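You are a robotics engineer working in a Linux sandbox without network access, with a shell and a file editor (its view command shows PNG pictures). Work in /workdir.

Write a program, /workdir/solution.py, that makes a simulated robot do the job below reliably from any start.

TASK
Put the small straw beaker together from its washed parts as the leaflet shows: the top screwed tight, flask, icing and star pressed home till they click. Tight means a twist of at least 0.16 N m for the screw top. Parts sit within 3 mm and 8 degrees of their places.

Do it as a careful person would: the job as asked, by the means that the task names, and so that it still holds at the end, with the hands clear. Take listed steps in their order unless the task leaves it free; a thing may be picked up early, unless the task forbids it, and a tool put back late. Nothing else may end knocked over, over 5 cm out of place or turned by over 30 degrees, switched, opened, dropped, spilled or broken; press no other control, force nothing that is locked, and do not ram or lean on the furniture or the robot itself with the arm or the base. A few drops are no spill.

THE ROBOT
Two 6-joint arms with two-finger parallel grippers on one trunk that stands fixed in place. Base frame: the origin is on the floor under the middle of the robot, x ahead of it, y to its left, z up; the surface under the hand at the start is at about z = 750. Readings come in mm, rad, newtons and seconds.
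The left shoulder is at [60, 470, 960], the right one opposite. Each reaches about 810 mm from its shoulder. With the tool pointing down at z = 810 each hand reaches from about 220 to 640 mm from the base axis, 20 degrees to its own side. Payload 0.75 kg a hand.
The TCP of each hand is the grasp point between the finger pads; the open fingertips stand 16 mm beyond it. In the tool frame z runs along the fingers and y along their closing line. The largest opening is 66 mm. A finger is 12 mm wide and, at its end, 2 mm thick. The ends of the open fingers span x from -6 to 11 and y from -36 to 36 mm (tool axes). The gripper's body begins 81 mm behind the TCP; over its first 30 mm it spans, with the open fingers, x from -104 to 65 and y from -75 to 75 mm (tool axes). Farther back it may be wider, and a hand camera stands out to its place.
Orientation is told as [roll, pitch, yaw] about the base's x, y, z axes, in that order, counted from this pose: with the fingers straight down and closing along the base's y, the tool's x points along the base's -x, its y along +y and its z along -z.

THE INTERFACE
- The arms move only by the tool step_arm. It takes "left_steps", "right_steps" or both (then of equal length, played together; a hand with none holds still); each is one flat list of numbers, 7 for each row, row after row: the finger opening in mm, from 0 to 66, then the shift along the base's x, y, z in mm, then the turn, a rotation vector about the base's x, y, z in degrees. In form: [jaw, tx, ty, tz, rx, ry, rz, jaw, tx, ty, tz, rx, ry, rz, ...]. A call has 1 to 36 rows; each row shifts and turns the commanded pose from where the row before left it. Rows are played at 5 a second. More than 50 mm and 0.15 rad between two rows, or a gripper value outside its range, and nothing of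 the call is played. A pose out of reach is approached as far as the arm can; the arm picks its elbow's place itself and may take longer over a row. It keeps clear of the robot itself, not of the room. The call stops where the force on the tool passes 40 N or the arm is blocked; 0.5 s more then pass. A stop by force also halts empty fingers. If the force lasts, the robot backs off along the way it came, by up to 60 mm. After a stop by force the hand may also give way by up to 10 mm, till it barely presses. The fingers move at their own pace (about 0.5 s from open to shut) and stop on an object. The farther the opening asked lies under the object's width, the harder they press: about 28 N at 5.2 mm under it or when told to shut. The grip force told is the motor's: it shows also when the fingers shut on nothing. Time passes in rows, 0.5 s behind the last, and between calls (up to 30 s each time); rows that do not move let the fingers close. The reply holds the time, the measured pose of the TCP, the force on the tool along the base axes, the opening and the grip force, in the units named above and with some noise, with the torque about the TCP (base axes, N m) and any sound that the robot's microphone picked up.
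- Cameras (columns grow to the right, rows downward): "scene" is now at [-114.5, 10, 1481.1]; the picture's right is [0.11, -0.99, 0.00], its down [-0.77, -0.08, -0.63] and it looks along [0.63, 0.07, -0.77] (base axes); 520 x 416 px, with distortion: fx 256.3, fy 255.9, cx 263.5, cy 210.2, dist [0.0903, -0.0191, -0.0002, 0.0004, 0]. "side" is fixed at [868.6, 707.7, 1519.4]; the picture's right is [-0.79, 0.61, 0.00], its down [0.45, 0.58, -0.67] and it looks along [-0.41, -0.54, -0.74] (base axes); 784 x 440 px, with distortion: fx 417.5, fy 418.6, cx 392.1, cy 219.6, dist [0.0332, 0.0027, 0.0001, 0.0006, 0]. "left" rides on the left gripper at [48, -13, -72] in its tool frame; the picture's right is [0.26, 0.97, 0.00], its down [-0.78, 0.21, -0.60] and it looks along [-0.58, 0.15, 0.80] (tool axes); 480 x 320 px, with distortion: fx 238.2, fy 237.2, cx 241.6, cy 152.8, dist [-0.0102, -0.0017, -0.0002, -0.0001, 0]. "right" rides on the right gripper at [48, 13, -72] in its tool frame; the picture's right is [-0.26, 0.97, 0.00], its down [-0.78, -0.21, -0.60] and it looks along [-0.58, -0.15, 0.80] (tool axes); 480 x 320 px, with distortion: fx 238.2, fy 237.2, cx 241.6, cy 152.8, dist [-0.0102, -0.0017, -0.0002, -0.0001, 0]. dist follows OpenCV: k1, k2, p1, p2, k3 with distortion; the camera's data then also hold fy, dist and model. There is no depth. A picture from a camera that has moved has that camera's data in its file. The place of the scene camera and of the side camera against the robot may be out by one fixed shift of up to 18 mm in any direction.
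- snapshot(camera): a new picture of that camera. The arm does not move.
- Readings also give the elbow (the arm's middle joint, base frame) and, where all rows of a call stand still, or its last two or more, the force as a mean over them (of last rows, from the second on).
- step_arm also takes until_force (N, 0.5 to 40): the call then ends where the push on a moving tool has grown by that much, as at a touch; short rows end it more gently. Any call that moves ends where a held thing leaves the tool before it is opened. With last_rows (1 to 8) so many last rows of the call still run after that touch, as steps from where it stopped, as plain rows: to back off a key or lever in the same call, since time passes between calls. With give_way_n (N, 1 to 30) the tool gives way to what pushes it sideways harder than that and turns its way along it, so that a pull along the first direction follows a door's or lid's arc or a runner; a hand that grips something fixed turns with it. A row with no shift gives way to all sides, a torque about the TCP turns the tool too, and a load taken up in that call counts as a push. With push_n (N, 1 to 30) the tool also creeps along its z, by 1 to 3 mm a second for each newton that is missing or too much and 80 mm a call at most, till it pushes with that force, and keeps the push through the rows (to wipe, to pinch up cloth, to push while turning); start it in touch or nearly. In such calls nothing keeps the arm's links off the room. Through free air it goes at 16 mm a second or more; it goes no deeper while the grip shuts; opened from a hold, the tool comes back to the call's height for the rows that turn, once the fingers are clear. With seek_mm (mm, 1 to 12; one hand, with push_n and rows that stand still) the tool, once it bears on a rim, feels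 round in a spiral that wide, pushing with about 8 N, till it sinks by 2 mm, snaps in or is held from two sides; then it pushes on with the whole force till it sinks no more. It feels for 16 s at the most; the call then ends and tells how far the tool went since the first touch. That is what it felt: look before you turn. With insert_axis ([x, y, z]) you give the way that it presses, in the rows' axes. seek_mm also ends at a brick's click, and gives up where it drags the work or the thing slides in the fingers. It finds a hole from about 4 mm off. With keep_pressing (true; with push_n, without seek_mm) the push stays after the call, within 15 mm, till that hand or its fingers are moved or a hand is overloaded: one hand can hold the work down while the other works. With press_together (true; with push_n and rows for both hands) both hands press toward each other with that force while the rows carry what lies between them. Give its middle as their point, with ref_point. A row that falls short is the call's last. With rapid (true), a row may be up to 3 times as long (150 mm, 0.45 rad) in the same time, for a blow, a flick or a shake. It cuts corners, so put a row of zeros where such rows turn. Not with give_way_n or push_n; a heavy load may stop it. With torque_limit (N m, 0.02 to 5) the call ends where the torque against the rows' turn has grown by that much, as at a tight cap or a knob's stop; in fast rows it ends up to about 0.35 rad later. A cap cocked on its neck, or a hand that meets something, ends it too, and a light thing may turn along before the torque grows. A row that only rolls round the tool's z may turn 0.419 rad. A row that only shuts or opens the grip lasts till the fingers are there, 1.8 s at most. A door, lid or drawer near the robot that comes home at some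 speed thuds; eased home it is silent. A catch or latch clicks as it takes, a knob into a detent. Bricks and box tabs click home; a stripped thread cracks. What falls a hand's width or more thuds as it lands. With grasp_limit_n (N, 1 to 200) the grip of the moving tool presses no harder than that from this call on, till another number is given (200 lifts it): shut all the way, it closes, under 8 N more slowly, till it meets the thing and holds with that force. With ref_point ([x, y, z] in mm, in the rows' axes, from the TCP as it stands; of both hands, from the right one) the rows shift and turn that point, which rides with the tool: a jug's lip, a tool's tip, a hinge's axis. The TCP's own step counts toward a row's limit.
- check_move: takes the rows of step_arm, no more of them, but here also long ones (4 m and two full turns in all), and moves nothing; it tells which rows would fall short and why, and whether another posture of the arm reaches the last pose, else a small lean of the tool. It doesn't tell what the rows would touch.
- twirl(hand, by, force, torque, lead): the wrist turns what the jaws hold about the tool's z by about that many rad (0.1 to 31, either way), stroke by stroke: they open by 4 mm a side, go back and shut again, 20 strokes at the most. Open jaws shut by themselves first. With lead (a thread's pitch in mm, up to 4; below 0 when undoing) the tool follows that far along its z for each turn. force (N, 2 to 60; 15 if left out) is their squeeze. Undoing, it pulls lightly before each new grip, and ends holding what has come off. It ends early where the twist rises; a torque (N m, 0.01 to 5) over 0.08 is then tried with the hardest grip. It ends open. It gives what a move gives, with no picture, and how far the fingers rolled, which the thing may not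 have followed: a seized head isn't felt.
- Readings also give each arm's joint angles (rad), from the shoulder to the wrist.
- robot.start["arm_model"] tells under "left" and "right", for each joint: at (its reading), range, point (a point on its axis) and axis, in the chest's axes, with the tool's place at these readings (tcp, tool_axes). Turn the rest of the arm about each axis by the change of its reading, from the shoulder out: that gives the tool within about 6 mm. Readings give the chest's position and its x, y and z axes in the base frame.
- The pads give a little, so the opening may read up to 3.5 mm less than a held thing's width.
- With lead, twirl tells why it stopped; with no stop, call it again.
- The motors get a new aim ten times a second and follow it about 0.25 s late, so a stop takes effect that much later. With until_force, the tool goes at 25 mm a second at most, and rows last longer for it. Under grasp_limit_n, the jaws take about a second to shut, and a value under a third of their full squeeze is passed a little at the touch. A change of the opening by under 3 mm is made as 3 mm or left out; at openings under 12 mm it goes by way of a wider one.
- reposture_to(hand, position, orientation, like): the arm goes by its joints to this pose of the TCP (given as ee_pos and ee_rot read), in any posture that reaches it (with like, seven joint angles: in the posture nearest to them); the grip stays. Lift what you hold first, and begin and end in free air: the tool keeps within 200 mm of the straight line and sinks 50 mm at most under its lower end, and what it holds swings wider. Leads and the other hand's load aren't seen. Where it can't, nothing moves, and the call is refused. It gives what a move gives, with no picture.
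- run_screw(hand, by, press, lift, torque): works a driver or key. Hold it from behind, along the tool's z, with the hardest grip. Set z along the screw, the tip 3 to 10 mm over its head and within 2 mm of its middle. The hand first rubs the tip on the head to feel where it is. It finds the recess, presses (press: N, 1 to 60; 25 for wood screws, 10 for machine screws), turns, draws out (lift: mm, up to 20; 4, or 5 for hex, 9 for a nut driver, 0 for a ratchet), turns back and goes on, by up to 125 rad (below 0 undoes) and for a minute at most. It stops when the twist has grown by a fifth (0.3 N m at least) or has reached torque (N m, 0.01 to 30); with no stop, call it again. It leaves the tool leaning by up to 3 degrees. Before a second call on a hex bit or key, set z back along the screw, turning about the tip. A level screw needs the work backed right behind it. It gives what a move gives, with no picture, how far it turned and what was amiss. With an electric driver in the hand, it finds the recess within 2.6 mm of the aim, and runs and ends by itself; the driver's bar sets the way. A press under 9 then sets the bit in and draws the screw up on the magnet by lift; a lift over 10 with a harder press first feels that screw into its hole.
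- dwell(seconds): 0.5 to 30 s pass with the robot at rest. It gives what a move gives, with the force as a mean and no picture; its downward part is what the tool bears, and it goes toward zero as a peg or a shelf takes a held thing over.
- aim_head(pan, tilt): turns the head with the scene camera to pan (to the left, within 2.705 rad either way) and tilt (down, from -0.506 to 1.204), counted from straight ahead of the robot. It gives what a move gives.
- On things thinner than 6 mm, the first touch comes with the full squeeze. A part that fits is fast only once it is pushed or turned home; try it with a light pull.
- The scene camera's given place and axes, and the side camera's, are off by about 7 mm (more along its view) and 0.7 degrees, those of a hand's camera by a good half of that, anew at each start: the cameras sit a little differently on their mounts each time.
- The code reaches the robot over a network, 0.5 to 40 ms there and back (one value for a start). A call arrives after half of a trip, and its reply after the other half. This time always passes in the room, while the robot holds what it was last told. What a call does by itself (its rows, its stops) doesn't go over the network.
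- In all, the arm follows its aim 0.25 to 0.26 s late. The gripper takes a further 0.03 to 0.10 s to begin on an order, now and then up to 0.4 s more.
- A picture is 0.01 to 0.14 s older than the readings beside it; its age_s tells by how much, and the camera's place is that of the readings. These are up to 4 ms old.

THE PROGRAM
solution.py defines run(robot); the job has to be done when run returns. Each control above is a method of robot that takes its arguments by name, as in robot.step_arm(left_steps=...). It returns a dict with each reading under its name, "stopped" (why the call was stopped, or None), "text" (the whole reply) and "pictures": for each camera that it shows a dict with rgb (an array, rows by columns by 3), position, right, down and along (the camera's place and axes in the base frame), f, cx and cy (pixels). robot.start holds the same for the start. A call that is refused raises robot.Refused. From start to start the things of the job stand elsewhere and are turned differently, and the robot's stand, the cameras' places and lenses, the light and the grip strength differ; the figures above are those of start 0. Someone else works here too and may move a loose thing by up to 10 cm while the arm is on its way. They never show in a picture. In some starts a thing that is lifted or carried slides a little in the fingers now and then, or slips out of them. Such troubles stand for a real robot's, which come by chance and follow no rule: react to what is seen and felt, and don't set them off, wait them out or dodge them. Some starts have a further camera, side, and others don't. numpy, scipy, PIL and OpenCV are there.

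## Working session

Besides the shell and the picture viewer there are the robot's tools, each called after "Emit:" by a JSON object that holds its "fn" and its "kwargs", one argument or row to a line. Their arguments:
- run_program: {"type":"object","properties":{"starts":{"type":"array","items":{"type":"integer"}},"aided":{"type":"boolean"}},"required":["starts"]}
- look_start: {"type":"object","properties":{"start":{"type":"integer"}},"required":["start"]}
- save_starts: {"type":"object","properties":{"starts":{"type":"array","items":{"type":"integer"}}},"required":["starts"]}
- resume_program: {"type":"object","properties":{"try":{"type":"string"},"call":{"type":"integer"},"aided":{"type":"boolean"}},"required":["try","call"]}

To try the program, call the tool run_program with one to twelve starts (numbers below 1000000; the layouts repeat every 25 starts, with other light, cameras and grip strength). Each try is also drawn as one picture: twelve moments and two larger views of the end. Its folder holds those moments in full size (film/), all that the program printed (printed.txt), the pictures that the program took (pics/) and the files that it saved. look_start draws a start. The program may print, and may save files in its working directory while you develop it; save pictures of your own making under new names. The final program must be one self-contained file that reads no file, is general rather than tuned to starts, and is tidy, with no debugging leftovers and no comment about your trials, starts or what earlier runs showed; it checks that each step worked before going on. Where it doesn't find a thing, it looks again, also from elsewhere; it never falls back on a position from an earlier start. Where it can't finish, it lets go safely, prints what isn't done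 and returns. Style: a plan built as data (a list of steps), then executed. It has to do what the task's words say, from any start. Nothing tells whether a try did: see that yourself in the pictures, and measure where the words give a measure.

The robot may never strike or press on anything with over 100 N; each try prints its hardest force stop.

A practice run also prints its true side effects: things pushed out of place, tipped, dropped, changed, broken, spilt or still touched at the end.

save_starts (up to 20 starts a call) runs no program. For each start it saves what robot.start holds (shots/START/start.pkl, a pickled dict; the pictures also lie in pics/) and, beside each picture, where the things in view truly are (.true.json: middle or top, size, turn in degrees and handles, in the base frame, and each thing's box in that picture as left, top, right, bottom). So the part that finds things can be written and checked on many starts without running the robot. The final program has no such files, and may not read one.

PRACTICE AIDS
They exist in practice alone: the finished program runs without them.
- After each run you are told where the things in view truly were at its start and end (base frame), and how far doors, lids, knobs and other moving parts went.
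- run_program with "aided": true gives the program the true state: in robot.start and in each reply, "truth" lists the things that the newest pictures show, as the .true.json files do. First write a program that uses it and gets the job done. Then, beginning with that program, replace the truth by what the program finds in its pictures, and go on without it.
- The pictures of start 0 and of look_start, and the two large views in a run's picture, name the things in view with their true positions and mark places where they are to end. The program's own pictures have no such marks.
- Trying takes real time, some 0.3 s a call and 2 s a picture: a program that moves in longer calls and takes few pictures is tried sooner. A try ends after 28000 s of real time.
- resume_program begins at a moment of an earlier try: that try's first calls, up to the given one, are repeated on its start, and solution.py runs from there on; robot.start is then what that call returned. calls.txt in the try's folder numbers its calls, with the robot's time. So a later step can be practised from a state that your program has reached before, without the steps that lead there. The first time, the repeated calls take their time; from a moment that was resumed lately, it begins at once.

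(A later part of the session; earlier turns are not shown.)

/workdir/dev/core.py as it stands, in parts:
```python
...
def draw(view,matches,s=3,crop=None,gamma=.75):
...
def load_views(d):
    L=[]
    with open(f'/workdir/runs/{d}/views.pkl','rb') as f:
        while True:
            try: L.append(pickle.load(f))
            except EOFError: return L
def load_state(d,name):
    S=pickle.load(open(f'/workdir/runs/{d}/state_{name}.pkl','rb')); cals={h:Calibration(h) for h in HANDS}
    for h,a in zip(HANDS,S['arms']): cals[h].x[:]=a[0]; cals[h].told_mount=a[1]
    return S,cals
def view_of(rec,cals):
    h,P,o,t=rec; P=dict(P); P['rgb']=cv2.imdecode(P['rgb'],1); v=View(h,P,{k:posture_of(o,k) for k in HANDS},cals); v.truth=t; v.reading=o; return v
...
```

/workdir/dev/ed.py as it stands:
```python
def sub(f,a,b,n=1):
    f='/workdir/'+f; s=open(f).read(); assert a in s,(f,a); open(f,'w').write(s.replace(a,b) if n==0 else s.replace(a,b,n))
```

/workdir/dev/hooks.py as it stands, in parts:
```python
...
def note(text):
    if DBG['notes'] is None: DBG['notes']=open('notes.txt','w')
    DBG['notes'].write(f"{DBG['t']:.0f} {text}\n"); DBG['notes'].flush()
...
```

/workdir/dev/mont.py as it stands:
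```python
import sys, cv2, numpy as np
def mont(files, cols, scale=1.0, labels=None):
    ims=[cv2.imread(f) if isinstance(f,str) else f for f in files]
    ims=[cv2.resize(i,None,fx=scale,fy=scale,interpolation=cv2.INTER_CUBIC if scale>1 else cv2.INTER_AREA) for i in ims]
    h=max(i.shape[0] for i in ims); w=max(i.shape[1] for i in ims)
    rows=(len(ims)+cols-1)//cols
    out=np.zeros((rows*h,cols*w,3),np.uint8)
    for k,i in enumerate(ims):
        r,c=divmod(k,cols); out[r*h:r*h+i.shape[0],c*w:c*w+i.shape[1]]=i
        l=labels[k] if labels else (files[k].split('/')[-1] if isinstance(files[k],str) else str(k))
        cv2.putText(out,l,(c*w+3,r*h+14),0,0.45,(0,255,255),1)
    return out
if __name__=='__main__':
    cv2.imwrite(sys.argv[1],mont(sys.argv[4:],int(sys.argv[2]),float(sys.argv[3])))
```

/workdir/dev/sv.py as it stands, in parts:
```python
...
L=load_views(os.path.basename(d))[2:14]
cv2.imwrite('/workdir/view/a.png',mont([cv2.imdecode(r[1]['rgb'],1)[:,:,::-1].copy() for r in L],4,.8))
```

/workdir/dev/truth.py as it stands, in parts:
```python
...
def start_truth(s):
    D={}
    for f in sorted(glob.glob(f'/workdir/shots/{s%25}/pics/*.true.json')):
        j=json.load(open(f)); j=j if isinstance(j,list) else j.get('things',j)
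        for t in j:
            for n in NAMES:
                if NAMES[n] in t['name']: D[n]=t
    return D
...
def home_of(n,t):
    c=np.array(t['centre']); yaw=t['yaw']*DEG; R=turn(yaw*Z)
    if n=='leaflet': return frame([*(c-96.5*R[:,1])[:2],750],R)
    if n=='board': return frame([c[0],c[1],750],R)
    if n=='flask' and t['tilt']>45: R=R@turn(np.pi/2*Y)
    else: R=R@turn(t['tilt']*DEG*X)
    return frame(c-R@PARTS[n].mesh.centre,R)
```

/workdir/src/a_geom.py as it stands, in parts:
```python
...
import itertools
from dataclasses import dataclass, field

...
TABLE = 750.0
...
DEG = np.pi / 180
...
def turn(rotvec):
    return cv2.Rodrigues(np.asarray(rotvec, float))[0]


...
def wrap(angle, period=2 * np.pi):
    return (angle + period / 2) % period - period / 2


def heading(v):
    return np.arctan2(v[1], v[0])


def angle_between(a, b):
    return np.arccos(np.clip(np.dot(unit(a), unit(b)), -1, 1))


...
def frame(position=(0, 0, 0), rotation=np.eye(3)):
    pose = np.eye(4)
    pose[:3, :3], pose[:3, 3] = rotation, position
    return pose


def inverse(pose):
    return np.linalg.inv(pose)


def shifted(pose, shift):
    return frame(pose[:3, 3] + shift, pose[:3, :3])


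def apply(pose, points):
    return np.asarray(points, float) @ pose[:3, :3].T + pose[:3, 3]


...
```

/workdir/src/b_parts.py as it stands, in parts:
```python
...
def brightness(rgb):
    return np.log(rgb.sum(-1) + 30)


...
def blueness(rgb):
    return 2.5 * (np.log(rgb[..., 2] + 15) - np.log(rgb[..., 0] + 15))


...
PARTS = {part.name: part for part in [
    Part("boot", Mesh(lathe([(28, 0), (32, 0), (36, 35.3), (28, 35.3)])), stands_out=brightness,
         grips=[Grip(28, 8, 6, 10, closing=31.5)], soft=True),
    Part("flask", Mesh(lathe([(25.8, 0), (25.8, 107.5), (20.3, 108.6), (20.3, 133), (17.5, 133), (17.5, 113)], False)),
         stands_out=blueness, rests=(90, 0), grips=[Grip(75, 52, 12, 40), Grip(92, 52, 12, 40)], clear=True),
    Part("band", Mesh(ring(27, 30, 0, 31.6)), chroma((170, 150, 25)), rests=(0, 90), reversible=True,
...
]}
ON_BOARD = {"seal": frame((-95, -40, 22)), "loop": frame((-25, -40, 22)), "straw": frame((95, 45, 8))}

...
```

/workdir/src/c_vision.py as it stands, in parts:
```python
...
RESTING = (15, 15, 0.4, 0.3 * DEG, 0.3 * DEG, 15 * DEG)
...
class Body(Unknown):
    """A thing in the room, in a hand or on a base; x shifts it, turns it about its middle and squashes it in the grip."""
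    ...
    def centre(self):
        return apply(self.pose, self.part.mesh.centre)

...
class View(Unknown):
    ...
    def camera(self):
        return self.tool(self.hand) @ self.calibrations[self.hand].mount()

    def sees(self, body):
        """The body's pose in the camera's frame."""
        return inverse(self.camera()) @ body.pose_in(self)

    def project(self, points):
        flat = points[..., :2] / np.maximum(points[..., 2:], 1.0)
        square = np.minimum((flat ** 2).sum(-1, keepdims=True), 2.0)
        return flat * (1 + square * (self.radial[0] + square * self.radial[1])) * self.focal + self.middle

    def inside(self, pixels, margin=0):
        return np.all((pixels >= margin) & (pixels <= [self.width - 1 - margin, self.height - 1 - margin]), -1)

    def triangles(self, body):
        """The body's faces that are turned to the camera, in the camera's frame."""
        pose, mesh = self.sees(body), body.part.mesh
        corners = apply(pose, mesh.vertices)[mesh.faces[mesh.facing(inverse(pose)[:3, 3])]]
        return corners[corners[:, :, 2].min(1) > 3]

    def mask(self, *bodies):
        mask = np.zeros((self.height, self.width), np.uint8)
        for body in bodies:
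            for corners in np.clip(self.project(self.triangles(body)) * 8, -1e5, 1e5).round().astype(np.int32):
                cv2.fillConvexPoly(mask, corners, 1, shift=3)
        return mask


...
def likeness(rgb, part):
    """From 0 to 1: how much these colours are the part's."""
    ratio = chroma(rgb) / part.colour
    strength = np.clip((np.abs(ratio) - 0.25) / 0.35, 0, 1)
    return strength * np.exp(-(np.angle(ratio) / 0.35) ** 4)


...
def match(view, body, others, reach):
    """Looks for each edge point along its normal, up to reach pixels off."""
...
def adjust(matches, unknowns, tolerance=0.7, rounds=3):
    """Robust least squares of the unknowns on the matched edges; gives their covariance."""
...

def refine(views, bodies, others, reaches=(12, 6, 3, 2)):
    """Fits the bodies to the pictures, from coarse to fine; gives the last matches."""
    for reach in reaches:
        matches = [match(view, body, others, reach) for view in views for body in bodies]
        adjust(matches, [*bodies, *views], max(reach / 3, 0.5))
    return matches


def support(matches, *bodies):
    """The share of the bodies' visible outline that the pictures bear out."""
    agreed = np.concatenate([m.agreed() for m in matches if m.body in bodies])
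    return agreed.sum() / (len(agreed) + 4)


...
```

```bash
cd /workdir; cat > dev/sd.py <<'E'
from core import *
from truth import start_truth,home_of
from mont import mont
import sys,time
def survey_data(s):
    d=sorted(glob.glob(f'/workdir/runs/*_start{s}'))[0]
    L=load_views(os.path.basename(d)); S,cals=load_state(os.path.basename(d),'end' if os.path.exists(d+'/state_end.pkl') and not os.path.exists(d+'/state_boot.pkl') else 'boot')
    for c in cals.values(): c.x[:11]=0
    T=start_truth(s); T.update(L[13][3])
    return [view_of(r,cals) for r in L[2:14]],cals,T
E
cat > dev/t1.py <<'E'
from sd import *
def local(img,hidden,k):
    small=cv2.resize(img,None,fx=.25,fy=.25,interpolation=cv2.INTER_AREA); h=cv2.resize(hidden,None,fx=.25,fy=.25,interpolation=cv2.INTER_AREA)>0
    lo,hi=np.percentile(small,[1,99]); u=np.clip((small-lo)/(hi-lo)*255,0,255).astype(np.uint8)
    chk=(np.indices(u.shape).sum(0)%2*255).astype(np.uint8); u[h]=chk[h]
    return img-cv2.resize(cv2.medianBlur(u,k).astype(np.float32)/255*(hi-lo)+lo,img.shape[::-1])
ims=[]
for s in (101,104,106,109,111,113):
    V,cals,T=survey_data(s)
    b=Body(PARTS['flask'],home_of('flask',T['flask'])); bo=Body(PARTS['boot'],home_of('boot',T['boot']))
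    v=max(V,key=lambda v:((v.mask(b)>0)&(v.mask(*v.hands)==0)).sum()**.5*((v.mask(bo)>0)&(v.mask(*v.hands)==0)).sum()**.3)
    hid=cv2.dilate(v.mask(*v.hands),np.ones((7,7)))*255; rgb=cv2.GaussianBlur(v.rgb,None,1.0)
    g=lambda m:np.repeat(np.clip(m*255,0,255).astype(np.uint8)[:,:,None],3,2)*(hid==0)[:,:,None]
    ims+=[draw(v,[],1),g(local(blueness(rgb).astype(np.float32),hid,41)/.6),g(local(brightness(rgb).astype(np.float32),hid,31)/.4)]
cv2.imwrite('/workdir/view/a.png',mont(ims,6,.55))
E
rm -f view/a.png; python dev/t1.py
```

```text
(no output)
```

View /workdir/view/a.png

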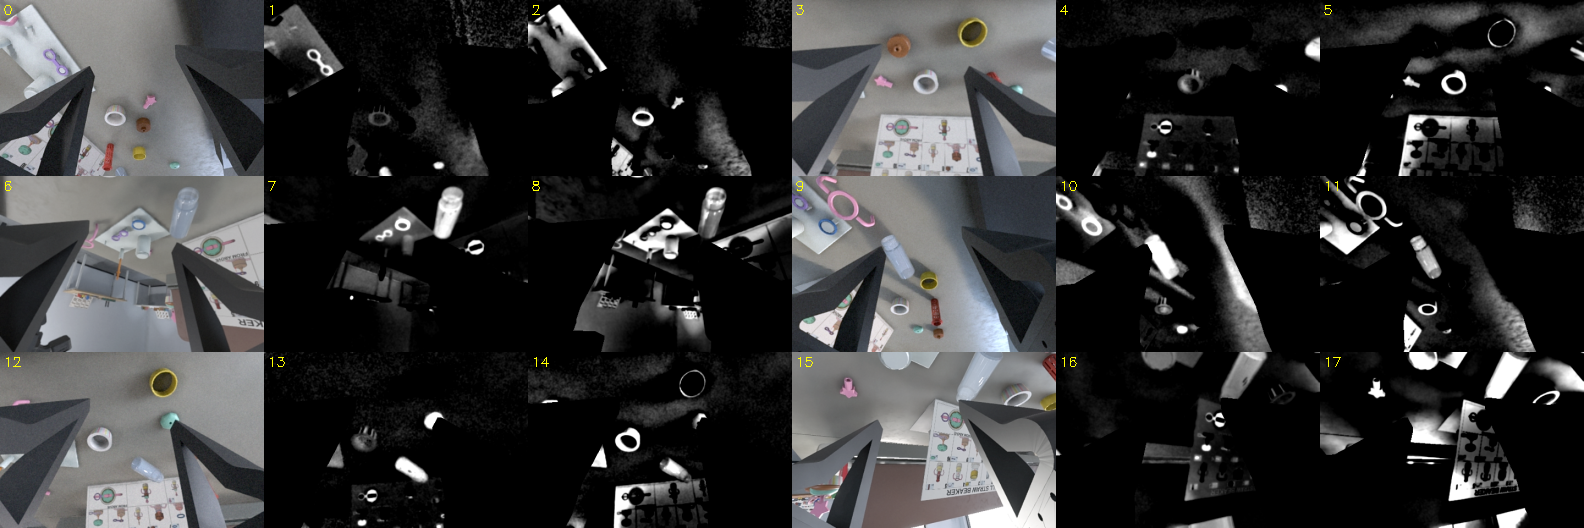

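```bash
cd /workdir; cat > src/d_find.py <<'E'


# ---------------------------------------------------------------- finding things

WHOLE_TABLE = ((200, -560), (860, 800))
UNSETTLED = (15, 15, 5, 5 * DEG, 5 * DEG, 15 * DEG)
LANDMARKS = ("band", "top", "icing", "sieve", "seal", "straw")


def background(level, hidden):
    """The level round each pixel: a wide median that hidden pixels do not sway."""
    small = cv2.resize(level, None, fx=0.25, fy=0.25, interpolation=cv2.INTER_AREA)
    low, span = small.min(), np.ptp(small) + 1e-3
    steps = np.where(hidden[::4, ::4], np.indices(small.shape).sum(0) % 2, (small - low) / span) * 255
    return cv2.resize(cv2.medianBlur(steps.astype(np.uint8), 41) * (span / 255) + low, level.shape[::-1])


class Evidence:
    """How much each pixel of a view looks like a part, where nothing known is in the picture."""

    def __init__(self, view, part, known=()):
        self.view, self.camera = view, view.camera()
        hidden = cv2.dilate(view.mask(*view.hands, *known), np.ones((5, 5))) > 0
        if part.colour is None:
            level = cv2.GaussianBlur(part.stands_out(view.rgb), None, 1)
            looks = np.clip((level - background(level, hidden)) / 0.35, 0, 1)
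        else:
            looks = likeness(view.rgb, part)
        self.map = np.dstack([looks * ~hidden, ~hidden]).astype(np.float32)

    def at(self, points):
        """The likeness and the visibility of points, both weighted by how large they are seen."""
        seen = apply(inverse(self.camera), points).astype(np.float32)
        pixels = self.view.project(seen).astype(np.float32)
        size = (seen[..., 2:] > 30) * (300 / np.maximum(seen[..., 2:], 250)) ** 2
        return cv2.remap(self.map, pixels, None, cv2.INTER_LINEAR) * size


def middle_of(part):
    return part.sparse.mean(0)


def resting(part, tilt, yaw, floor):
    """The part's pose as it rests on a floor, with its middle over the origin."""
    rotation = turn(yaw * Z) @ turn(tilt * DEG * X)
    return frame([*-(rotation @ middle_of(part))[:2], floor - (part.mesh.vertices @ rotation[2]).min()], rotation)


def likely_spots(evidence, part, area, floor, count):
    """The points of the area over which the pictures show the most of the part's looks."""
    height = apply(resting(part, part.rests[0], 0, floor), middle_of(part))[2]
    grid = np.stack(np.meshgrid(*(np.arange(low, high, 4.0) for low, high in zip(*area)), height), -1)[:, :, 0]
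    total = cv2.GaussianBlur(sum(each.at(grid) for each in evidence), None, min(part.mesh.radius, 150) / 11)
    share = total[..., 0] / (total[..., 1] + 0.15)
    peaks = (share >= cv2.dilate(share, np.ones((15, 15)))) & (share > 0.03)
    return grid[peaks][np.argsort(-share[peaks])[:count]] * [1, 1, 0]


def likely_poses(evidence, part, spot, floor, tilts):
    """For each way to lie, the poses near the spot that cover most of the part's looks, as (share, pose)."""
    points = part.sparse[np.linspace(0, len(part.sparse) - 1, 90).astype(int)]
    steps = np.linspace(-1, 1, 9) * min(0.5 * part.mesh.radius + 4, 70)
    shifts = spot + np.array([(x, y, 0) for x in steps for y in steps])
    evidence = [each for each in evidence if each.at(shifts[None] + floor * Z)[..., 1].any()]
    found = []
    for tilt in tilts if evidence else ():
        period = 2 * np.pi if tilt % 180 else part.symmetry
        poses = [resting(part, tilt, yaw, floor) for yaw in np.arange(0, period + 0.01, 10 * DEG)]
        clouds = np.vstack([apply(pose, points) + shifts[:, None] for pose in poses])
        total = sum(each.at(clouds) for each in evidence).mean(1).reshape(len(poses), -1, 2)
        share = total[..., 0] / (total[..., 1] + 0.1)
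        best = share.max(1).argmax()
        for k in {best, (best + 18) % 36 if period > np.pi else best}:
            found.append((share[k].max(), shifted(poses[k], shifts[share[k].argmax()])))
    return found


def floor_under(part, spot, board):
    """The height that a part rests at there, and how closely it is known to lie flat on that."""
    if board is None:
        return TABLE, RESTING
    beyond = (np.abs(apply(inverse(board.pose), spot)[:2]) - BOARD_HALF).max()
    return TABLE + BOARD_THICKNESS * (beyond < 0), RESTING if beyond > part.mesh.radius else UNSETTLED


def locate(views, part, things, area=WHOLE_TABLE, racked=False):
    """Finds a part in calibrated views, among the things known so far; None where nothing fits."""
    others = [body for body in things.values() if body.part is not part]
    alike = [body for body in others if part.colour is None or body.part.colour == part.colour or body.part.name == "leaflet"]
    evidence = [Evidence(view, part, alike) for view in views]
    rack = TABLE + ON_BOARD[part.name][2, 3] if racked else None
    guesses = []
    for spot in likely_spots(evidence, part, area, rack or TABLE, 4):
        floor, spread = (rack, RESTING) if racked else floor_under(part, spot, things.get("board"))
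        guesses += [(share, pose, spread) for share, pose in likely_poses(evidence, part, spot, floor, [0] if racked else part.rests)]
    guesses.sort(key=lambda guess: -guess[0])
    best, top = None, 0.0
    for share, pose, spread in guesses[:6]:
        if share > max(0.1, 0.6 * guesses[0][0]):
            body = Body(part, pose, spread)
            seeing = [view for view in views if view.shows(body)]
            if seeing:
                matches = refine(seeing, [body], others, (14, 8, 4, 2), moving_views=False)
                agreed = support(matches, body, doubt=25)
                note(f"    guess {part.name} share {share:.2f} support {agreed:.2f} at {body.centre.round()} axis {body.pose[:3, 2].round(2)}")  #dbg
                if agreed > 0.35 and agreed * (0.5 + share) > top:
                    best, top = body, agreed * (0.5 + share)
    return best


def rough_calibration(views):
    """Finds the round, coloured parts in each view alone and brings the arms to agree on where they stand."""
    matches, bodies = [], []
    for part in (PARTS[name] for name in LANDMARKS):
        floor = TABLE + ON_BOARD.get(part.name, np.eye(4))[2, 3]
        sightings = []
        for view in views:
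            evidence = [Evidence(view, part)]
            for spot in likely_spots(evidence, part, WHOLE_TABLE, floor, 2):
                body = Body(part, shifted(resting(part, 0, 0, floor), spot), (20, 20, 8, 3 * DEG, 3 * DEG, 1e-3))
                found = refine([view], [body], [], (10, 5, 2), moving_views=False)
                if support(found, body, doubt=12) > 0.55:
                    sightings.append((spot, found[0]))
        if sightings:
            groups = [[(spot, m) for spot, m in sightings if np.linalg.norm(spot - middle) < 55] for middle, _ in sightings]
            spots, group = zip(*max(groups, key=lambda group: sum(m.agreed().sum() for _, m in group)))
            bodies.append(Body(part, shifted(resting(part, 0, 0, floor), np.mean(spots, 0)), (30, 30, *RESTING[2:5], 1e-3)))
            matches += [replace(m, body=bodies[-1]) for m in group]
            note(f"  landmark {part.name} {len(group)} of {len(sightings)} {[views.index(m.view) for m in group]}")  #dbg
    matches += [match(view, finger, [], 3) for view in views for finger in view.fingers]
    for tolerance in (30, 10, 4, 1.5):
        adjust(matches, [*views[0].calibrations.values(), *bodies], tolerance)


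def calibrate(views, things, reaches):
    """Fits the arms' calibrations and the things to all views together."""
    bodies = list(things.values())
    for reach in reaches:
        matches = [match(view, body, bodies, reach) for view in views for body in bodies if view.shows(body)]
        matches += [match(view, finger, [], 3) for view in views for finger in view.fingers]
        adjust(matches, [*views[0].calibrations.values(), *bodies, *views], max(reach / 3, 0.5))
    return matches


def board_under(seal, straw):
    """The board, from two of the parts that are racked on it."""
    first, second = ON_BOARD["seal"][:3, 3], ON_BOARD["straw"][:3, 3]
    rotation = turn((heading(straw.centre - seal.centre) - heading(second - first)) * Z)
    return Body(PARTS["board"], frame([*(seal.centre - rotation @ first)[:2], TABLE], rotation))


def find_things(views):
    """Everything that the views show on the table; calibrates the arms on the way."""
    rough_calibration(views)
    things = {}
    for names in (("leaflet", *LANDMARKS, "loop"), ("collar", "star", "boot", "flask")):
        for name in names:
            body = locate(views, PARTS[name], things, racked=name in ON_BOARD)
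            if body:
                things[name] = body
        if "board" not in things and "seal" in things and "straw" in things:
            things["board"] = board_under(things["seal"], things["straw"])
        matches = calibrate(views, things, (6, 3, 2))
    note("survey " + " ".join(f"{name} {support(matches, body):.2f}" for name, body in things.items()))  #dbg
    return things
E
cat > dev/e1.py <<'E'
from ed import sub
sub('src/a_geom.py','from dataclasses import dataclass, field','from dataclasses import dataclass, replace')
sub('src/b_parts.py','ON_BOARD = {','BOARD_HALF, BOARD_THICKNESS = np.array([130, 75]), 8\nON_BOARD = {')
sub('src/c_vision.py','''def refine(views, bodies, others, reaches=(12, 6, 3, 2)):''','''def refine(views, bodies, others, reaches=(12, 6, 3, 2), moving_views=True):''')
sub('src/c_vision.py','adjust(matches, [*bodies, *views], max(reach / 3, 0.5))','adjust(matches, [*bodies, *views] if moving_views else bodies, max(reach / 3, 0.5))')
sub('src/c_vision.py','def support(matches, *bodies):','def support(matches, *bodies, doubt=4):')
sub('src/c_vision.py','''    agreed = np.concatenate([m.agreed() for m in matches if m.body in bodies])
    return agreed.sum() / (len(agreed) + 4)''','''    agreed = np.concatenate([[], *(m.agreed() for m in matches if m.body in bodies)])
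    return agreed.sum() / (len(agreed) + doubt)''')
sub('src/c_vision.py','''    def triangles(self, body):''','''    def shows(self, body):
        """Whether some of the body is within the picture, and near enough to be of use."""
        points = apply(self.sees(body), body.part.sparse)
        return (self.inside(self.project(points), 4) & (points[:, 2] > 20) & (points[:, 2] < 700)).any()

    def triangles(self, body):''')
E
python dev/e1.py; cat > dev/dt.py <<'E'
from sd import *
import core
VERB='-v' in sys.argv
core.note=lambda t: print(t) if VERB else None
def check(s):
    V,cals,T=survey_data(s); t0=time.time(); things=find_things(V); out=[]
    com=[n for n in things if n in T and n not in('leaflet','board')]
    A=np.array([things[n].centre for n in com]); B=np.array([T[n]['centre'] for n in com]); e=np.linalg.norm(A-B,axis=1); ok=e<max(25,2*np.median(e))
    a,b=A[ok].mean(0),B[ok].mean(0); ang=np.angle(np.vdot((A[ok]-a)[:,:2]@[1,1j],(B[ok]-b)[:,:2]@[1,1j])); R=turn(ang*Z)
    for n in PARTS:
        if n not in things: out.append(f'{n} MISSING'); continue
        if n not in T: continue
        P=things[n].pose; err=R@(things[n].centre-a)+b-T[n]['centre']; H=home_of(n,T[n]); tl=abs(angle_between(P[:3,2],Z)/DEG-T[n]['tilt'])
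        if n=='leaflet': err=R@(P[:3,3]-a)+b-H[:3,3]
        ax=angle_between(P[:3,2],H[:3,2])/DEG if n in('flask','star') else wrap(heading(P[:,0])-heading(H[:,0]),PARTS[n].symmetry)/DEG if n in('collar','loop','board','leaflet') else 0
        if np.linalg.norm(err)>2.5 or tl>3 or abs(ax)>4: out.append(f'{n} {err.round()} tilt{tl:.0f} ax{ax:.0f}')
    print(s,f'{time.time()-t0:.0f}s shift {(b-a).round(1)} rot {ang/DEG:.1f}','; '.join(out),flush=True)
    if VERB:
        M=calibrate(V,things,(2,)); cv2.imwrite('/workdir/view/a.png',mont([draw(v,M,2) for v in V],4,.42))
if __name__=='__main__':
    for s in [int(a) for a in sys.argv[1:] if a!='-v']: check(s)
E
python dev/dt.py 102 -v | cut -c1-130
```

```text
  landmark band 1 of 1 [5]
  landmark top 2 of 2 [1, 6]
  landmark icing 1 of 1 [1]
  landmark sieve 3 of 4 [3, 4, 6]
  landmark seal 2 of 2 [0, 1]
    guess leaflet share 0.53 support 0.26 at [ 185. -151.  882.] axis [ 0. -0.  1.]
    guess leaflet share 0.42 support 0.32 at [474. 831. 882.] axis [-0. -0.  1.]
    guess leaflet share 0.41 support 0.28 at [603.  53. 883.] axis [0. 0. 1.]
    guess leaflet share 0.38 support 0.28 at [626.  21. 882.] axis [ 0. -0.  1.]
    guess leaflet share 0.36 support 0.25 at [516. 162. 883.] axis [0. 0. 1.]
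    guess leaflet share 0.34 support 0.29 at [701.  29. 882.] axis [-0.  0.  1.]
    guess band share 0.69 support 0.74 at [498. 465. 766.] axis [-0.  0.  1.]
    guess band share 0.63 support 0.19 at [495. 467. 780.] axis [ 0.93  0.38 -0.  ]
    guess band share 0.62 support 0.18 at [492. 467. 780.] axis [-0.89 -0.46 -0.  ]
    guess top share 0.71 support 0.22 at [438. 179. 771.] axis [-0.4  -0.14 -0.91]
    guess top share 0.71 support 0.31 at [444. 171. 777.] axis [0.79 0.62 0.  ]
    guess top share 0.70 support 0.61 at [449. 179. 769.] axis [ 0. -0.  1.]
    guess top share 0.66 support 0.30 at [434. 164. 777.] axis [-0.84 -0.54 -0.  ]
    guess top share 0.64 support 0.34 at [439. 181. 771.] axis [ 0.42 -0.   -0.91]
    guess icing share 0.54 support 0.43 at [466. 566. 759.] axis [-0. -0.  1.]
    guess icing share 0.52 support 0.30 at [461. 567. 759.] axis [-0. -0. -1.]
    guess sieve share 0.66 support 0.74 at [444. 390. 801.] axis [-0. -0.  1.]
    guess sieve share 0.62 support 0.56 at [444. 391. 801.] axis [ 0.  0. -1.]
    guess sieve share 0.45 support 0.26 at [449. 423. 769.] axis [-0.17 -0.98  0.05]
    guess sieve share 0.43 support 0.22 at [437. 365. 769.] axis [0.26 0.96 0.05]
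    guess seal share 0.55 support 0.51 at [467.  19. 775.] axis [-0.  0.  1.]
    guess straw share 0.34 support 0.31 at [ 500. -183.  828.] axis [0. 0. 1.]
    guess straw share 0.22 support 0.03 at [488. 486. 828.] axis [ 0. -0.  1.]
    guess loop share 0.45 support 0.46 at [442. -71. 774.] axis [0. 0. 1.]
    guess loop share 0.42 support 0.41 at [442. -70. 774.] axis [0. 0. 1.]
    guess collar share 0.51 support 0.29 at [ 596. -108.  782.] axis [-0.  0.  1.]
    guess collar share 0.32 support 0.12 at [ 625. -123.  766.] axis [-0.23  0.9   0.38]
    guess star share 0.62 support 0.25 at [531.  26. 757.] axis [ 0.98 -0.19 -0.05]
    guess star share 0.58 support 0.19 at [528.  28. 757.] axis [-0.95  0.3  -0.05]
    guess star share 0.41 support 0.24 at [663. -99. 757.] axis [ 0.96 -0.28 -0.05]
    guess boot share 0.80 support 0.31 at [647. 430. 768.] axis [0. 0. 1.]
    guess boot share 0.77 support 0.27 at [651. 395. 768.] axis [ 0. -0.  1.]
    guess boot share 0.72 support 0.24 at [ 418. -162.  768.] axis [-0.  0.  1.]
    guess boot share 0.60 support 0.30 at [779.  46. 768.] axis [0. 0. 1.]
    guess flask share 0.63 support 0.25 at [ 178. -382.  776.] axis [0.07 1.   0.  ]
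    guess flask share 0.62 support 0.33 at [440.  -8. 776.] axis [-0.25 -0.97  0.  ]
    guess flask share 0.62 support 0.23 at [ 178. -383.  776.] axis [-0.01 -1.    0.  ]
    guess flask share 0.62 support 0.49 at [443.  -4. 776.] axis [0.29 0.96 0.  ]
    guess flask share 0.58 support 0.31 at [499. -31. 776.] axis [ 1.   -0.01  0.  ]
    guess flask share 0.55 support 0.39 at [497. -32. 776.] axis [-1.    0.06 -0.  ]
survey band 0.89 top 0.81 icing 0.62 sieve 0.87 seal 0.70 loop 0.65 flask 0.54
102 25s shift [-3.5 -0.1  0.2] rot -0.6 boot MISSING; flask [-314. -553.   -0.] tilt0 ax53; collar MISSING; straw MISSING; loop [-
```

```bash
cd /workdir; cat > dev/t1.py <<'E'
from sd import *
V,cals,T=survey_data(102); ims=[];lab=[]
for name in LANDMARKS:
    part=PARTS[name]; floor = TABLE + ON_BOARD.get(part.name, np.eye(4))[2, 3]
    for k,view in enumerate(V):
        ev=[Evidence(view,part)]
        for spot in likely_spots(ev,part,WHOLE_TABLE,floor,2):
            if np.linalg.norm(spot[:2]-T[name]['centre'][:2])>60: continue
            body = Body(part, shifted(resting(part, 0, 0, floor), spot), (20, 20, 8, 3 * DEG, 3 * DEG, 1e-3))
            M=refine([view], [body], [], (10, 5, 2), moving_views=False)
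            c=view.project(apply(view.sees(body),part.mesh.centre)); ims.append(draw(view,M,2,(*c,80,80))); lab.append(f'{k} {support(M,body,doubt=12):.2f} {(spot[:2]-T[name]["centre"][:2]).round()}')
cv2.imwrite('/workdir/view/a.png',mont(ims,9,1,lab))
E
rm -f view/a.png; python dev/t1.py
```

```text
(no output)
```

View /workdir/view/a.png

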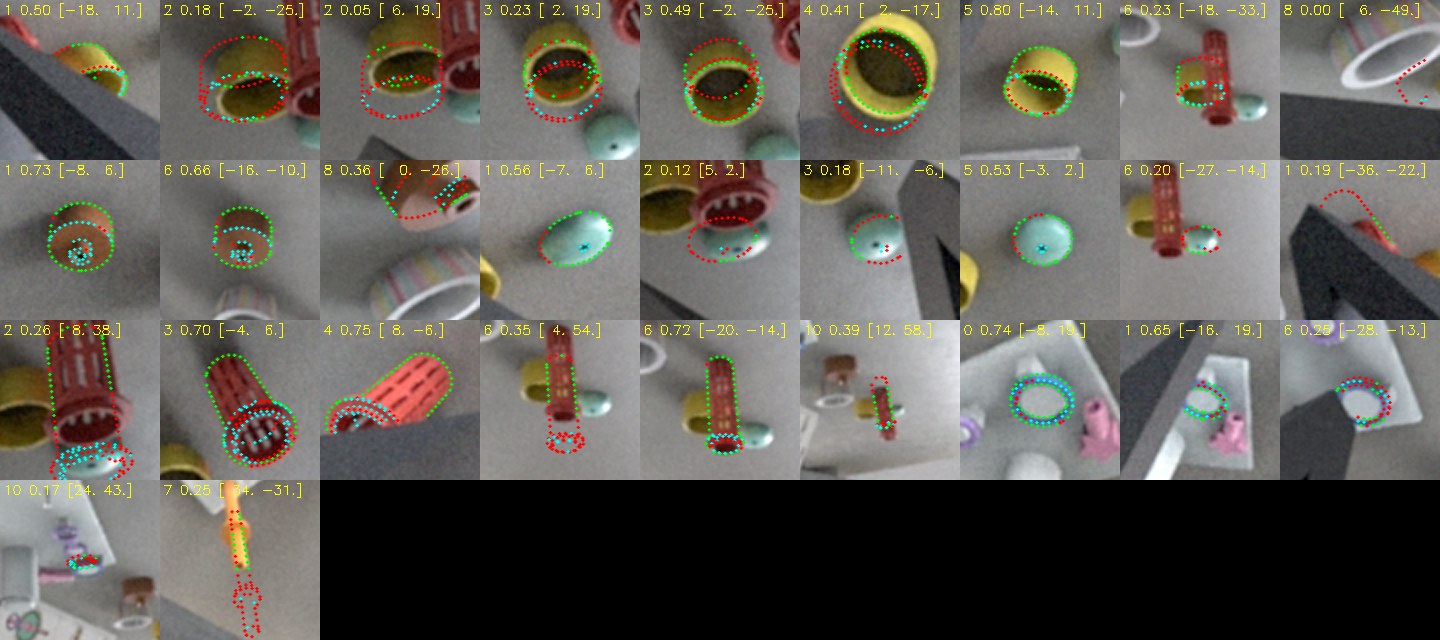

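```bash
cd /workdir; cat > dev/e1.py <<'E'
from ed import sub
f='src/d_find.py'
sub(f,'''    total = cv2.GaussianBlur(sum(each.at(grid) for each in evidence), None, min(part.mesh.radius, 150) / 11)
''','''    total = cv2.GaussianBlur(sum(each.at(grid) for each in evidence), None, part.mesh.radius / 9)
''')
sub(f,'''    points = part.sparse[np.linspace(0, len(part.sparse) - 1, 90).astype(int)]
    steps = np.linspace(-1, 1, 9) * min(0.5 * part.mesh.radius + 4, 70)
''','''    points = part.sparse[np.random.default_rng(0).permutation(len(part.sparse))[:70]]
    steps = np.linspace(-0.6, 0.6, 11) * part.mesh.radius
''')
sub(f,'''        best = share.max(1).argmax()
        for k in {best, (best + 18) % 36 if period > np.pi else best}:
            found.append((share[k].max(), shifted(poses[k], shifts[share[k].argmax()])))
''','''        merit = share * np.sqrt(total[..., 1])
        best = merit.max(1).argmax()
        for k in {best, (best + 18) % 36 if period > np.pi else best}:
            found.append((share[k, merit[k].argmax()], shifted(poses[k], shifts[merit[k].argmax()])))
''')
sub(f,'''                body = Body(part, shifted(resting(part, 0, 0, floor), spot), (20, 20, 8, 3 * DEG, 3 * DEG, 1e-3))
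                found = refine([view], [body], [], (10, 5, 2), moving_views=False)
                if support(found, body, doubt=12) > 0.55:
                    sightings.append((spot, found[0]))
''','''                for _, pose in likely_poses(evidence, part, spot, floor, [0]):
                    body = Body(part, pose, (20, 20, 8, 3 * DEG, 3 * DEG, 1e-3))
                    found = refine([view], [body], [], (10, 5, 2), moving_views=False)
                    if support(found, body, doubt=12) > 0.45:
                        sightings.append((pose[:3, 3] * [1, 1, 0], found[0]))
''')
sub(f,'''        adjust(matches, [*views[0].calibrations.values(), *bodies], tolerance)
''','''        adjust(matches, [*views[0].calibrations.values(), *bodies], tolerance)
    calibrate(views, bodies, (10, 5, 3))
''')
sub(f,'''def calibrate(views, things, reaches):
    """Fits the arms' calibrations and the things to all views together."""
    bodies = list(things.values())
    for reach in reaches:
        matches = [match(view, body, bodies, reach) for''','''def calibrate(views, bodies, reaches, others=()):
    """Fits the arms' calibrations and the bodies to all views together."""
    for reach in reaches:
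        matches = [match(view, body, [*bodies, *others], reach) for''')
sub(f,'''def rough_calibration(views):''','''def locate_leaflet(views):
    """The leaflet, as the pose that has the most brightness on its sheet and the least next to it."""
    part, random = PARTS["leaflet"], np.random.default_rng(0)
    evidence = [Evidence(view, part) for view in views]
    across, up = np.array([(x, s) for x in (-245, -220, -200, -170, -60, 60, 170, 200, 220, 245) for s in (-35, -10, 10, 35, 150, 290)]).T
    points = np.c_[across, np.where(up > 0, 0.485, 1) * up, TABLE + np.maximum(0.875 * up, 0)]
    signs = np.where((np.abs(across) < 210) & (up > 0), 1, -1)
    tries = random.uniform((400, -400, -2.4), (850, 700, -0.7), (4000, 3))
    for spread in (40, 15, 6, 0):
        flat = (points[:, :2] @ [1, 1j]) * np.exp(1j * tries[:, 2:]) + tries[:, :2] @ [[1], [1j]]
        total = sum(each.at(np.dstack([flat.real, flat.imag, 0 * flat.real + points[:, 2]])) for each in evidence)
        best = tries[np.argsort(-(total[..., 0] - 0.15 * total[..., 1]) @ signs)[:20]]
        tries = np.repeat(best, 60, 0) + spread * random.normal(size=(1200, 3)) * [1, 1, 0.005]
    body = Body(part, frame([*best[0, :2], TABLE], turn(best[0, 2] * Z)))
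    agreed = support(refine(views, [body], [], (14, 8, 4), moving_views=False), body)
    note(f"    leaflet {best[0]} {body.x} {agreed:.2f}")  #dbg
    return body


def rough_calibration(views):''')
sub(f,'''    things = {}
    for names in (("leaflet", *LANDMARKS, "loop"),''','''    things = {"leaflet": locate_leaflet(views)}
    for names in ((*LANDMARKS, "loop"),''')
sub(f,'matches = calibrate(views, things, (6, 3, 2))','matches = calibrate(views, list(things.values())[1:], (6, 3, 2), [things["leaflet"]])')
sub('dev/dt.py','M=calibrate(V,things,(2,));','M=[match(v,b,list(things.values()),2) for v in V for b in things.values()];')
E
python dev/e1.py; rm -f view/a.png; python dev/dt.py 102 -v | cut -c1-150
```

```text
  landmark band 5 of 5 [1, 3, 3, 4, 5]
  landmark top 2 of 3 [1, 6]
  landmark icing 2 of 2 [1, 5]
  landmark sieve 5 of 6 [2, 3, 4, 6, 6]
  landmark seal 3 of 3 [0, 1, 6]
  landmark straw 2 of 2 [7, 11]
    leaflet [614.96 264.58  -1.58] [ 1.76 -4.74  2.91 -0.    0.    0.   -0.  ] 0.68
    guess band share 0.70 support 0.77 at [500. 466. 766.] axis [-0.  0.  1.]
    guess band share 0.63 support 0.14 at [499. 471. 780.] axis [-0.98 -0.2  -0.  ]
    guess band share 0.61 support 0.17 at [492. 467. 780.] axis [0.96 0.29 0.  ]
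    guess top share 0.75 support 0.34 at [447. 172. 771.] axis [-0.24 -0.35 -0.91]
    guess top share 0.74 support 0.35 at [447. 171. 777.] axis [0.52 0.85 0.  ]
    guess top share 0.73 support 0.68 at [449. 178. 769.] axis [ 0. -0.  1.]
    guess top share 0.67 support 0.16 at [442. 165. 777.] axis [-0.54 -0.84  0.  ]
    guess top share 0.66 support 0.27 at [443. 169. 771.] axis [ 0.26  0.33 -0.91]
    guess icing share 0.53 support 0.31 at [464. 567. 759.] axis [-0. -0. -1.]
    guess icing share 0.52 support 0.47 at [469. 568. 759.] axis [-0. -0.  1.]
    guess sieve share 0.69 support 0.55 at [446. 392. 801.] axis [ 0.  0. -1.]
    guess sieve share 0.68 support 0.79 at [445. 392. 800.] axis [-0. -0.  1.]
    guess sieve share 0.51 support 0.23 at [449. 425. 769.] axis [-0.13 -0.99  0.05]
    guess sieve share 0.48 support 0.23 at [446. 399. 769.] axis [0.21 0.98 0.05]
    guess seal share 0.60 support 0.60 at [465.  19. 774.] axis [-0.  0.  1.]
    guess straw share 0.35 support 0.42 at [ 498. -186.  827.] axis [-0. -0.  1.]
    guess straw share 0.21 support 0.03 at [490. 483. 828.] axis [ 0. -0.  1.]
    guess loop share 0.52 support 0.58 at [441. -73. 774.] axis [-0.  0.  1.]
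    guess loop share 0.49 support 0.53 at [440. -73. 774.] axis [-0. -0.  1.]
    guess collar share 0.54 support 0.35 at [ 593. -106.  782.] axis [ 0. -0.  1.]
    guess collar share 0.34 support 0.11 at [ 621. -121.  766.] axis [-0.13  0.92  0.37]
    guess star share 0.70 support 0.57 at [521.  29. 770.] axis [ 0.87 -0.48 -0.07]
    guess star share 0.59 support 0.28 at [522.  30. 769.] axis [-0.85  0.53 -0.04]
    guess star share 0.43 support 0.18 at [ 657. -103.  757.] axis [-0.95  0.32 -0.05]
    guess boot share 0.83 support 0.24 at [778.  82. 768.] axis [-0. -0.  1.]
    guess boot share 0.81 support 0.37 at [779. 548. 768.] axis [-0. -0.  1.]
    guess boot share 0.79 support 0.38 at [780. 549. 768.] axis [0. 0. 1.]
    guess boot share 0.79 support 0.26 at [643. 423. 768.] axis [-0.  0.  1.]
    guess flask share 0.54 support 0.53 at [752. 550. 776.] axis [0.93 0.37 0.  ]
    guess flask share 0.49 support 0.21 at [ 218. -378.  776.] axis [-0.05  1.    0.  ]
    guess flask share 0.48 support 0.29 at [ 217. -381.  776.] axis [ 0.03 -1.   -0.  ]
    guess flask share 0.41 support 0.19 at [ 217. -376.  816.] axis [ 0. -0.  1.]
    guess flask share 0.39 support 0.36 at [679. 508. 776.] axis [-0.82 -0.58  0.  ]
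    guess flask share 0.36 support 0.32 at [710. 534. 816.] axis [ 0. -0.  1.]
survey leaflet 0.00 band 0.90 top 0.71 icing 0.59 sieve 0.85 seal 0.77 straw 0.86 loop 0.72 board 0.81 star 0.79 boot 0.44 flask 0.80
102 29s shift [-1.8 -1.1  0. ] rot -0.0 boot [270. 261.   1.] tilt0 ax0; flask [ 3.  1. -0.] tilt0 ax1; collar MISSING; leaflet [1. 0. 3.] tilt0 ax-1
```

View /workdir/view/a.png

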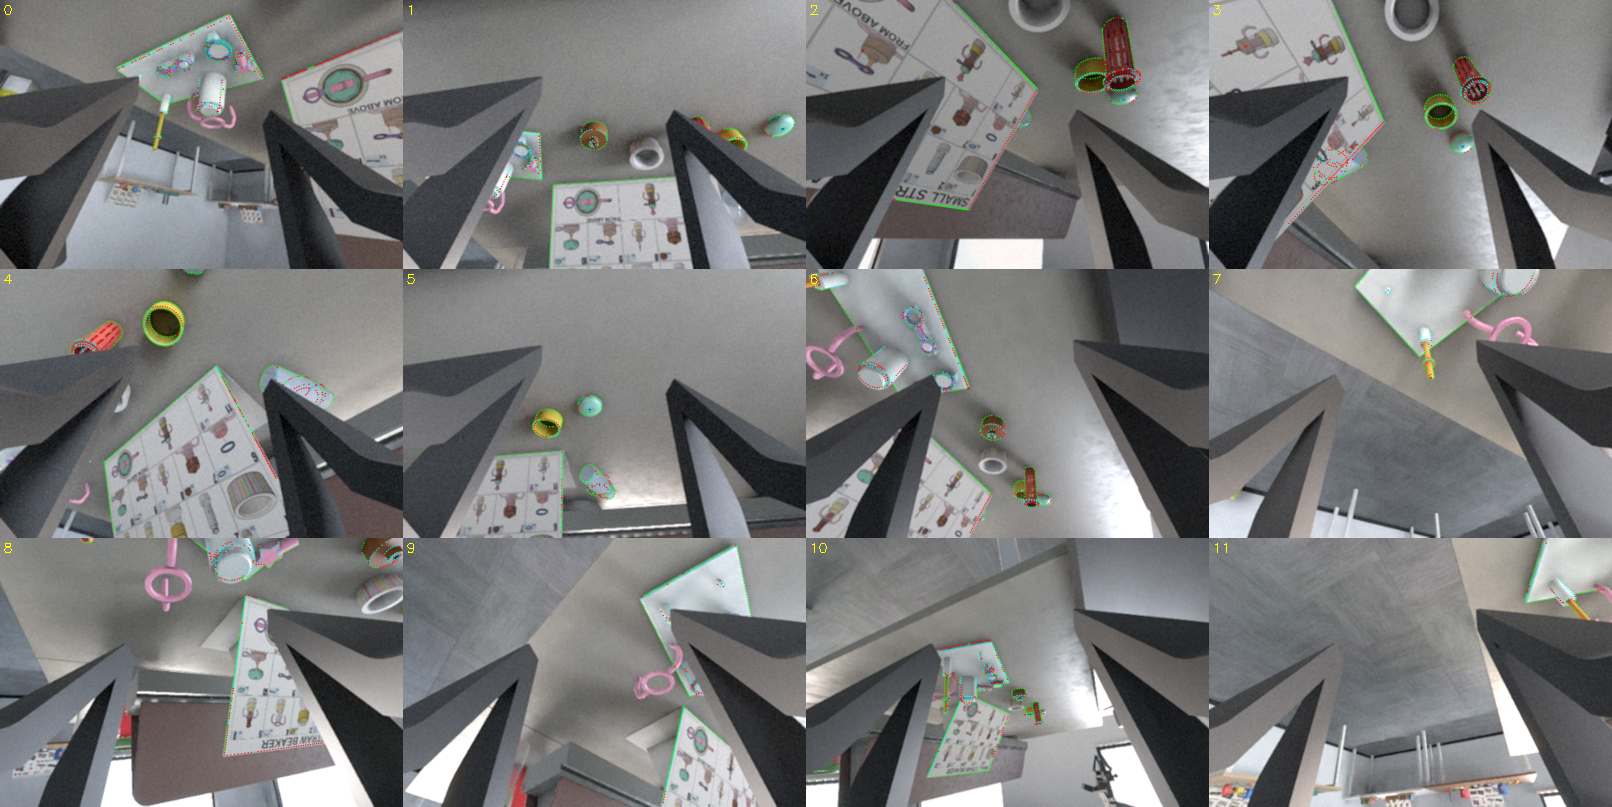

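```bash
cd /workdir; ls; wc -l src/*.py dev/*.py; ls runs | tail -20
```

```text
dev
pics
runs
shots
solution.py
src
start0
view
   190 src/a_geom.py
   137 src/b_parts.py
   336 src/c_vision.py
   186 src/d_find.py
   322 src/e_motion.py
   128 src/f_grasp.py
   370 src/g_job.py
    13 dev/an8.py
     8 dev/an8b.py
     7 dev/an9.py
    11 dev/build.py
    17 dev/c1.py
    46 dev/core.py
    27 dev/cover.py
    14 dev/ct1.py
    21 dev/dt.py
    65 dev/e1.py
     2 dev/ed.py
    38 dev/exp8.py
    36 dev/exp9.py
    34 dev/fing.py
    20 dev/fitboard.py
    26 dev/fitkin.py
    63 dev/fitshape.py
    41 dev/fk2.py
    27 dev/fk3.py
    33 dev/fk4.py
    76 dev/hooks.py
    11 dev/kin0.py
    10 dev/lag.py
    77 dev/lib0.py
    14 dev/mont.py
     9 dev/off.py
    20 dev/plantest.py
    10 dev/run_dev.py
    10 dev/sd.py
    31 dev/shapes.py
     6 dev/sv.py
    12 dev/t1.py
     4 dev/t2.py
    15 dev/t3.py
     7 dev/tri.py
    24 dev/truth.py
     9 dev/v1.py
     4 dev/v2.py
    17 dev/x_band.py
    13 dev/x_fric.py
    24 dev/x_seal.py
     4 dev/x_survey.py
    12 dev/zoom.py
  2637 total
029_start0
030_start0
031_start0
032_start0
033_start0
034_start0
035_start101
035_start102
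035_start103
036_start104
036_start105
036_start106
036_start107
036_start108
036_start109
036_start110
036_start111
036_start112
036_start113
036_start114
```

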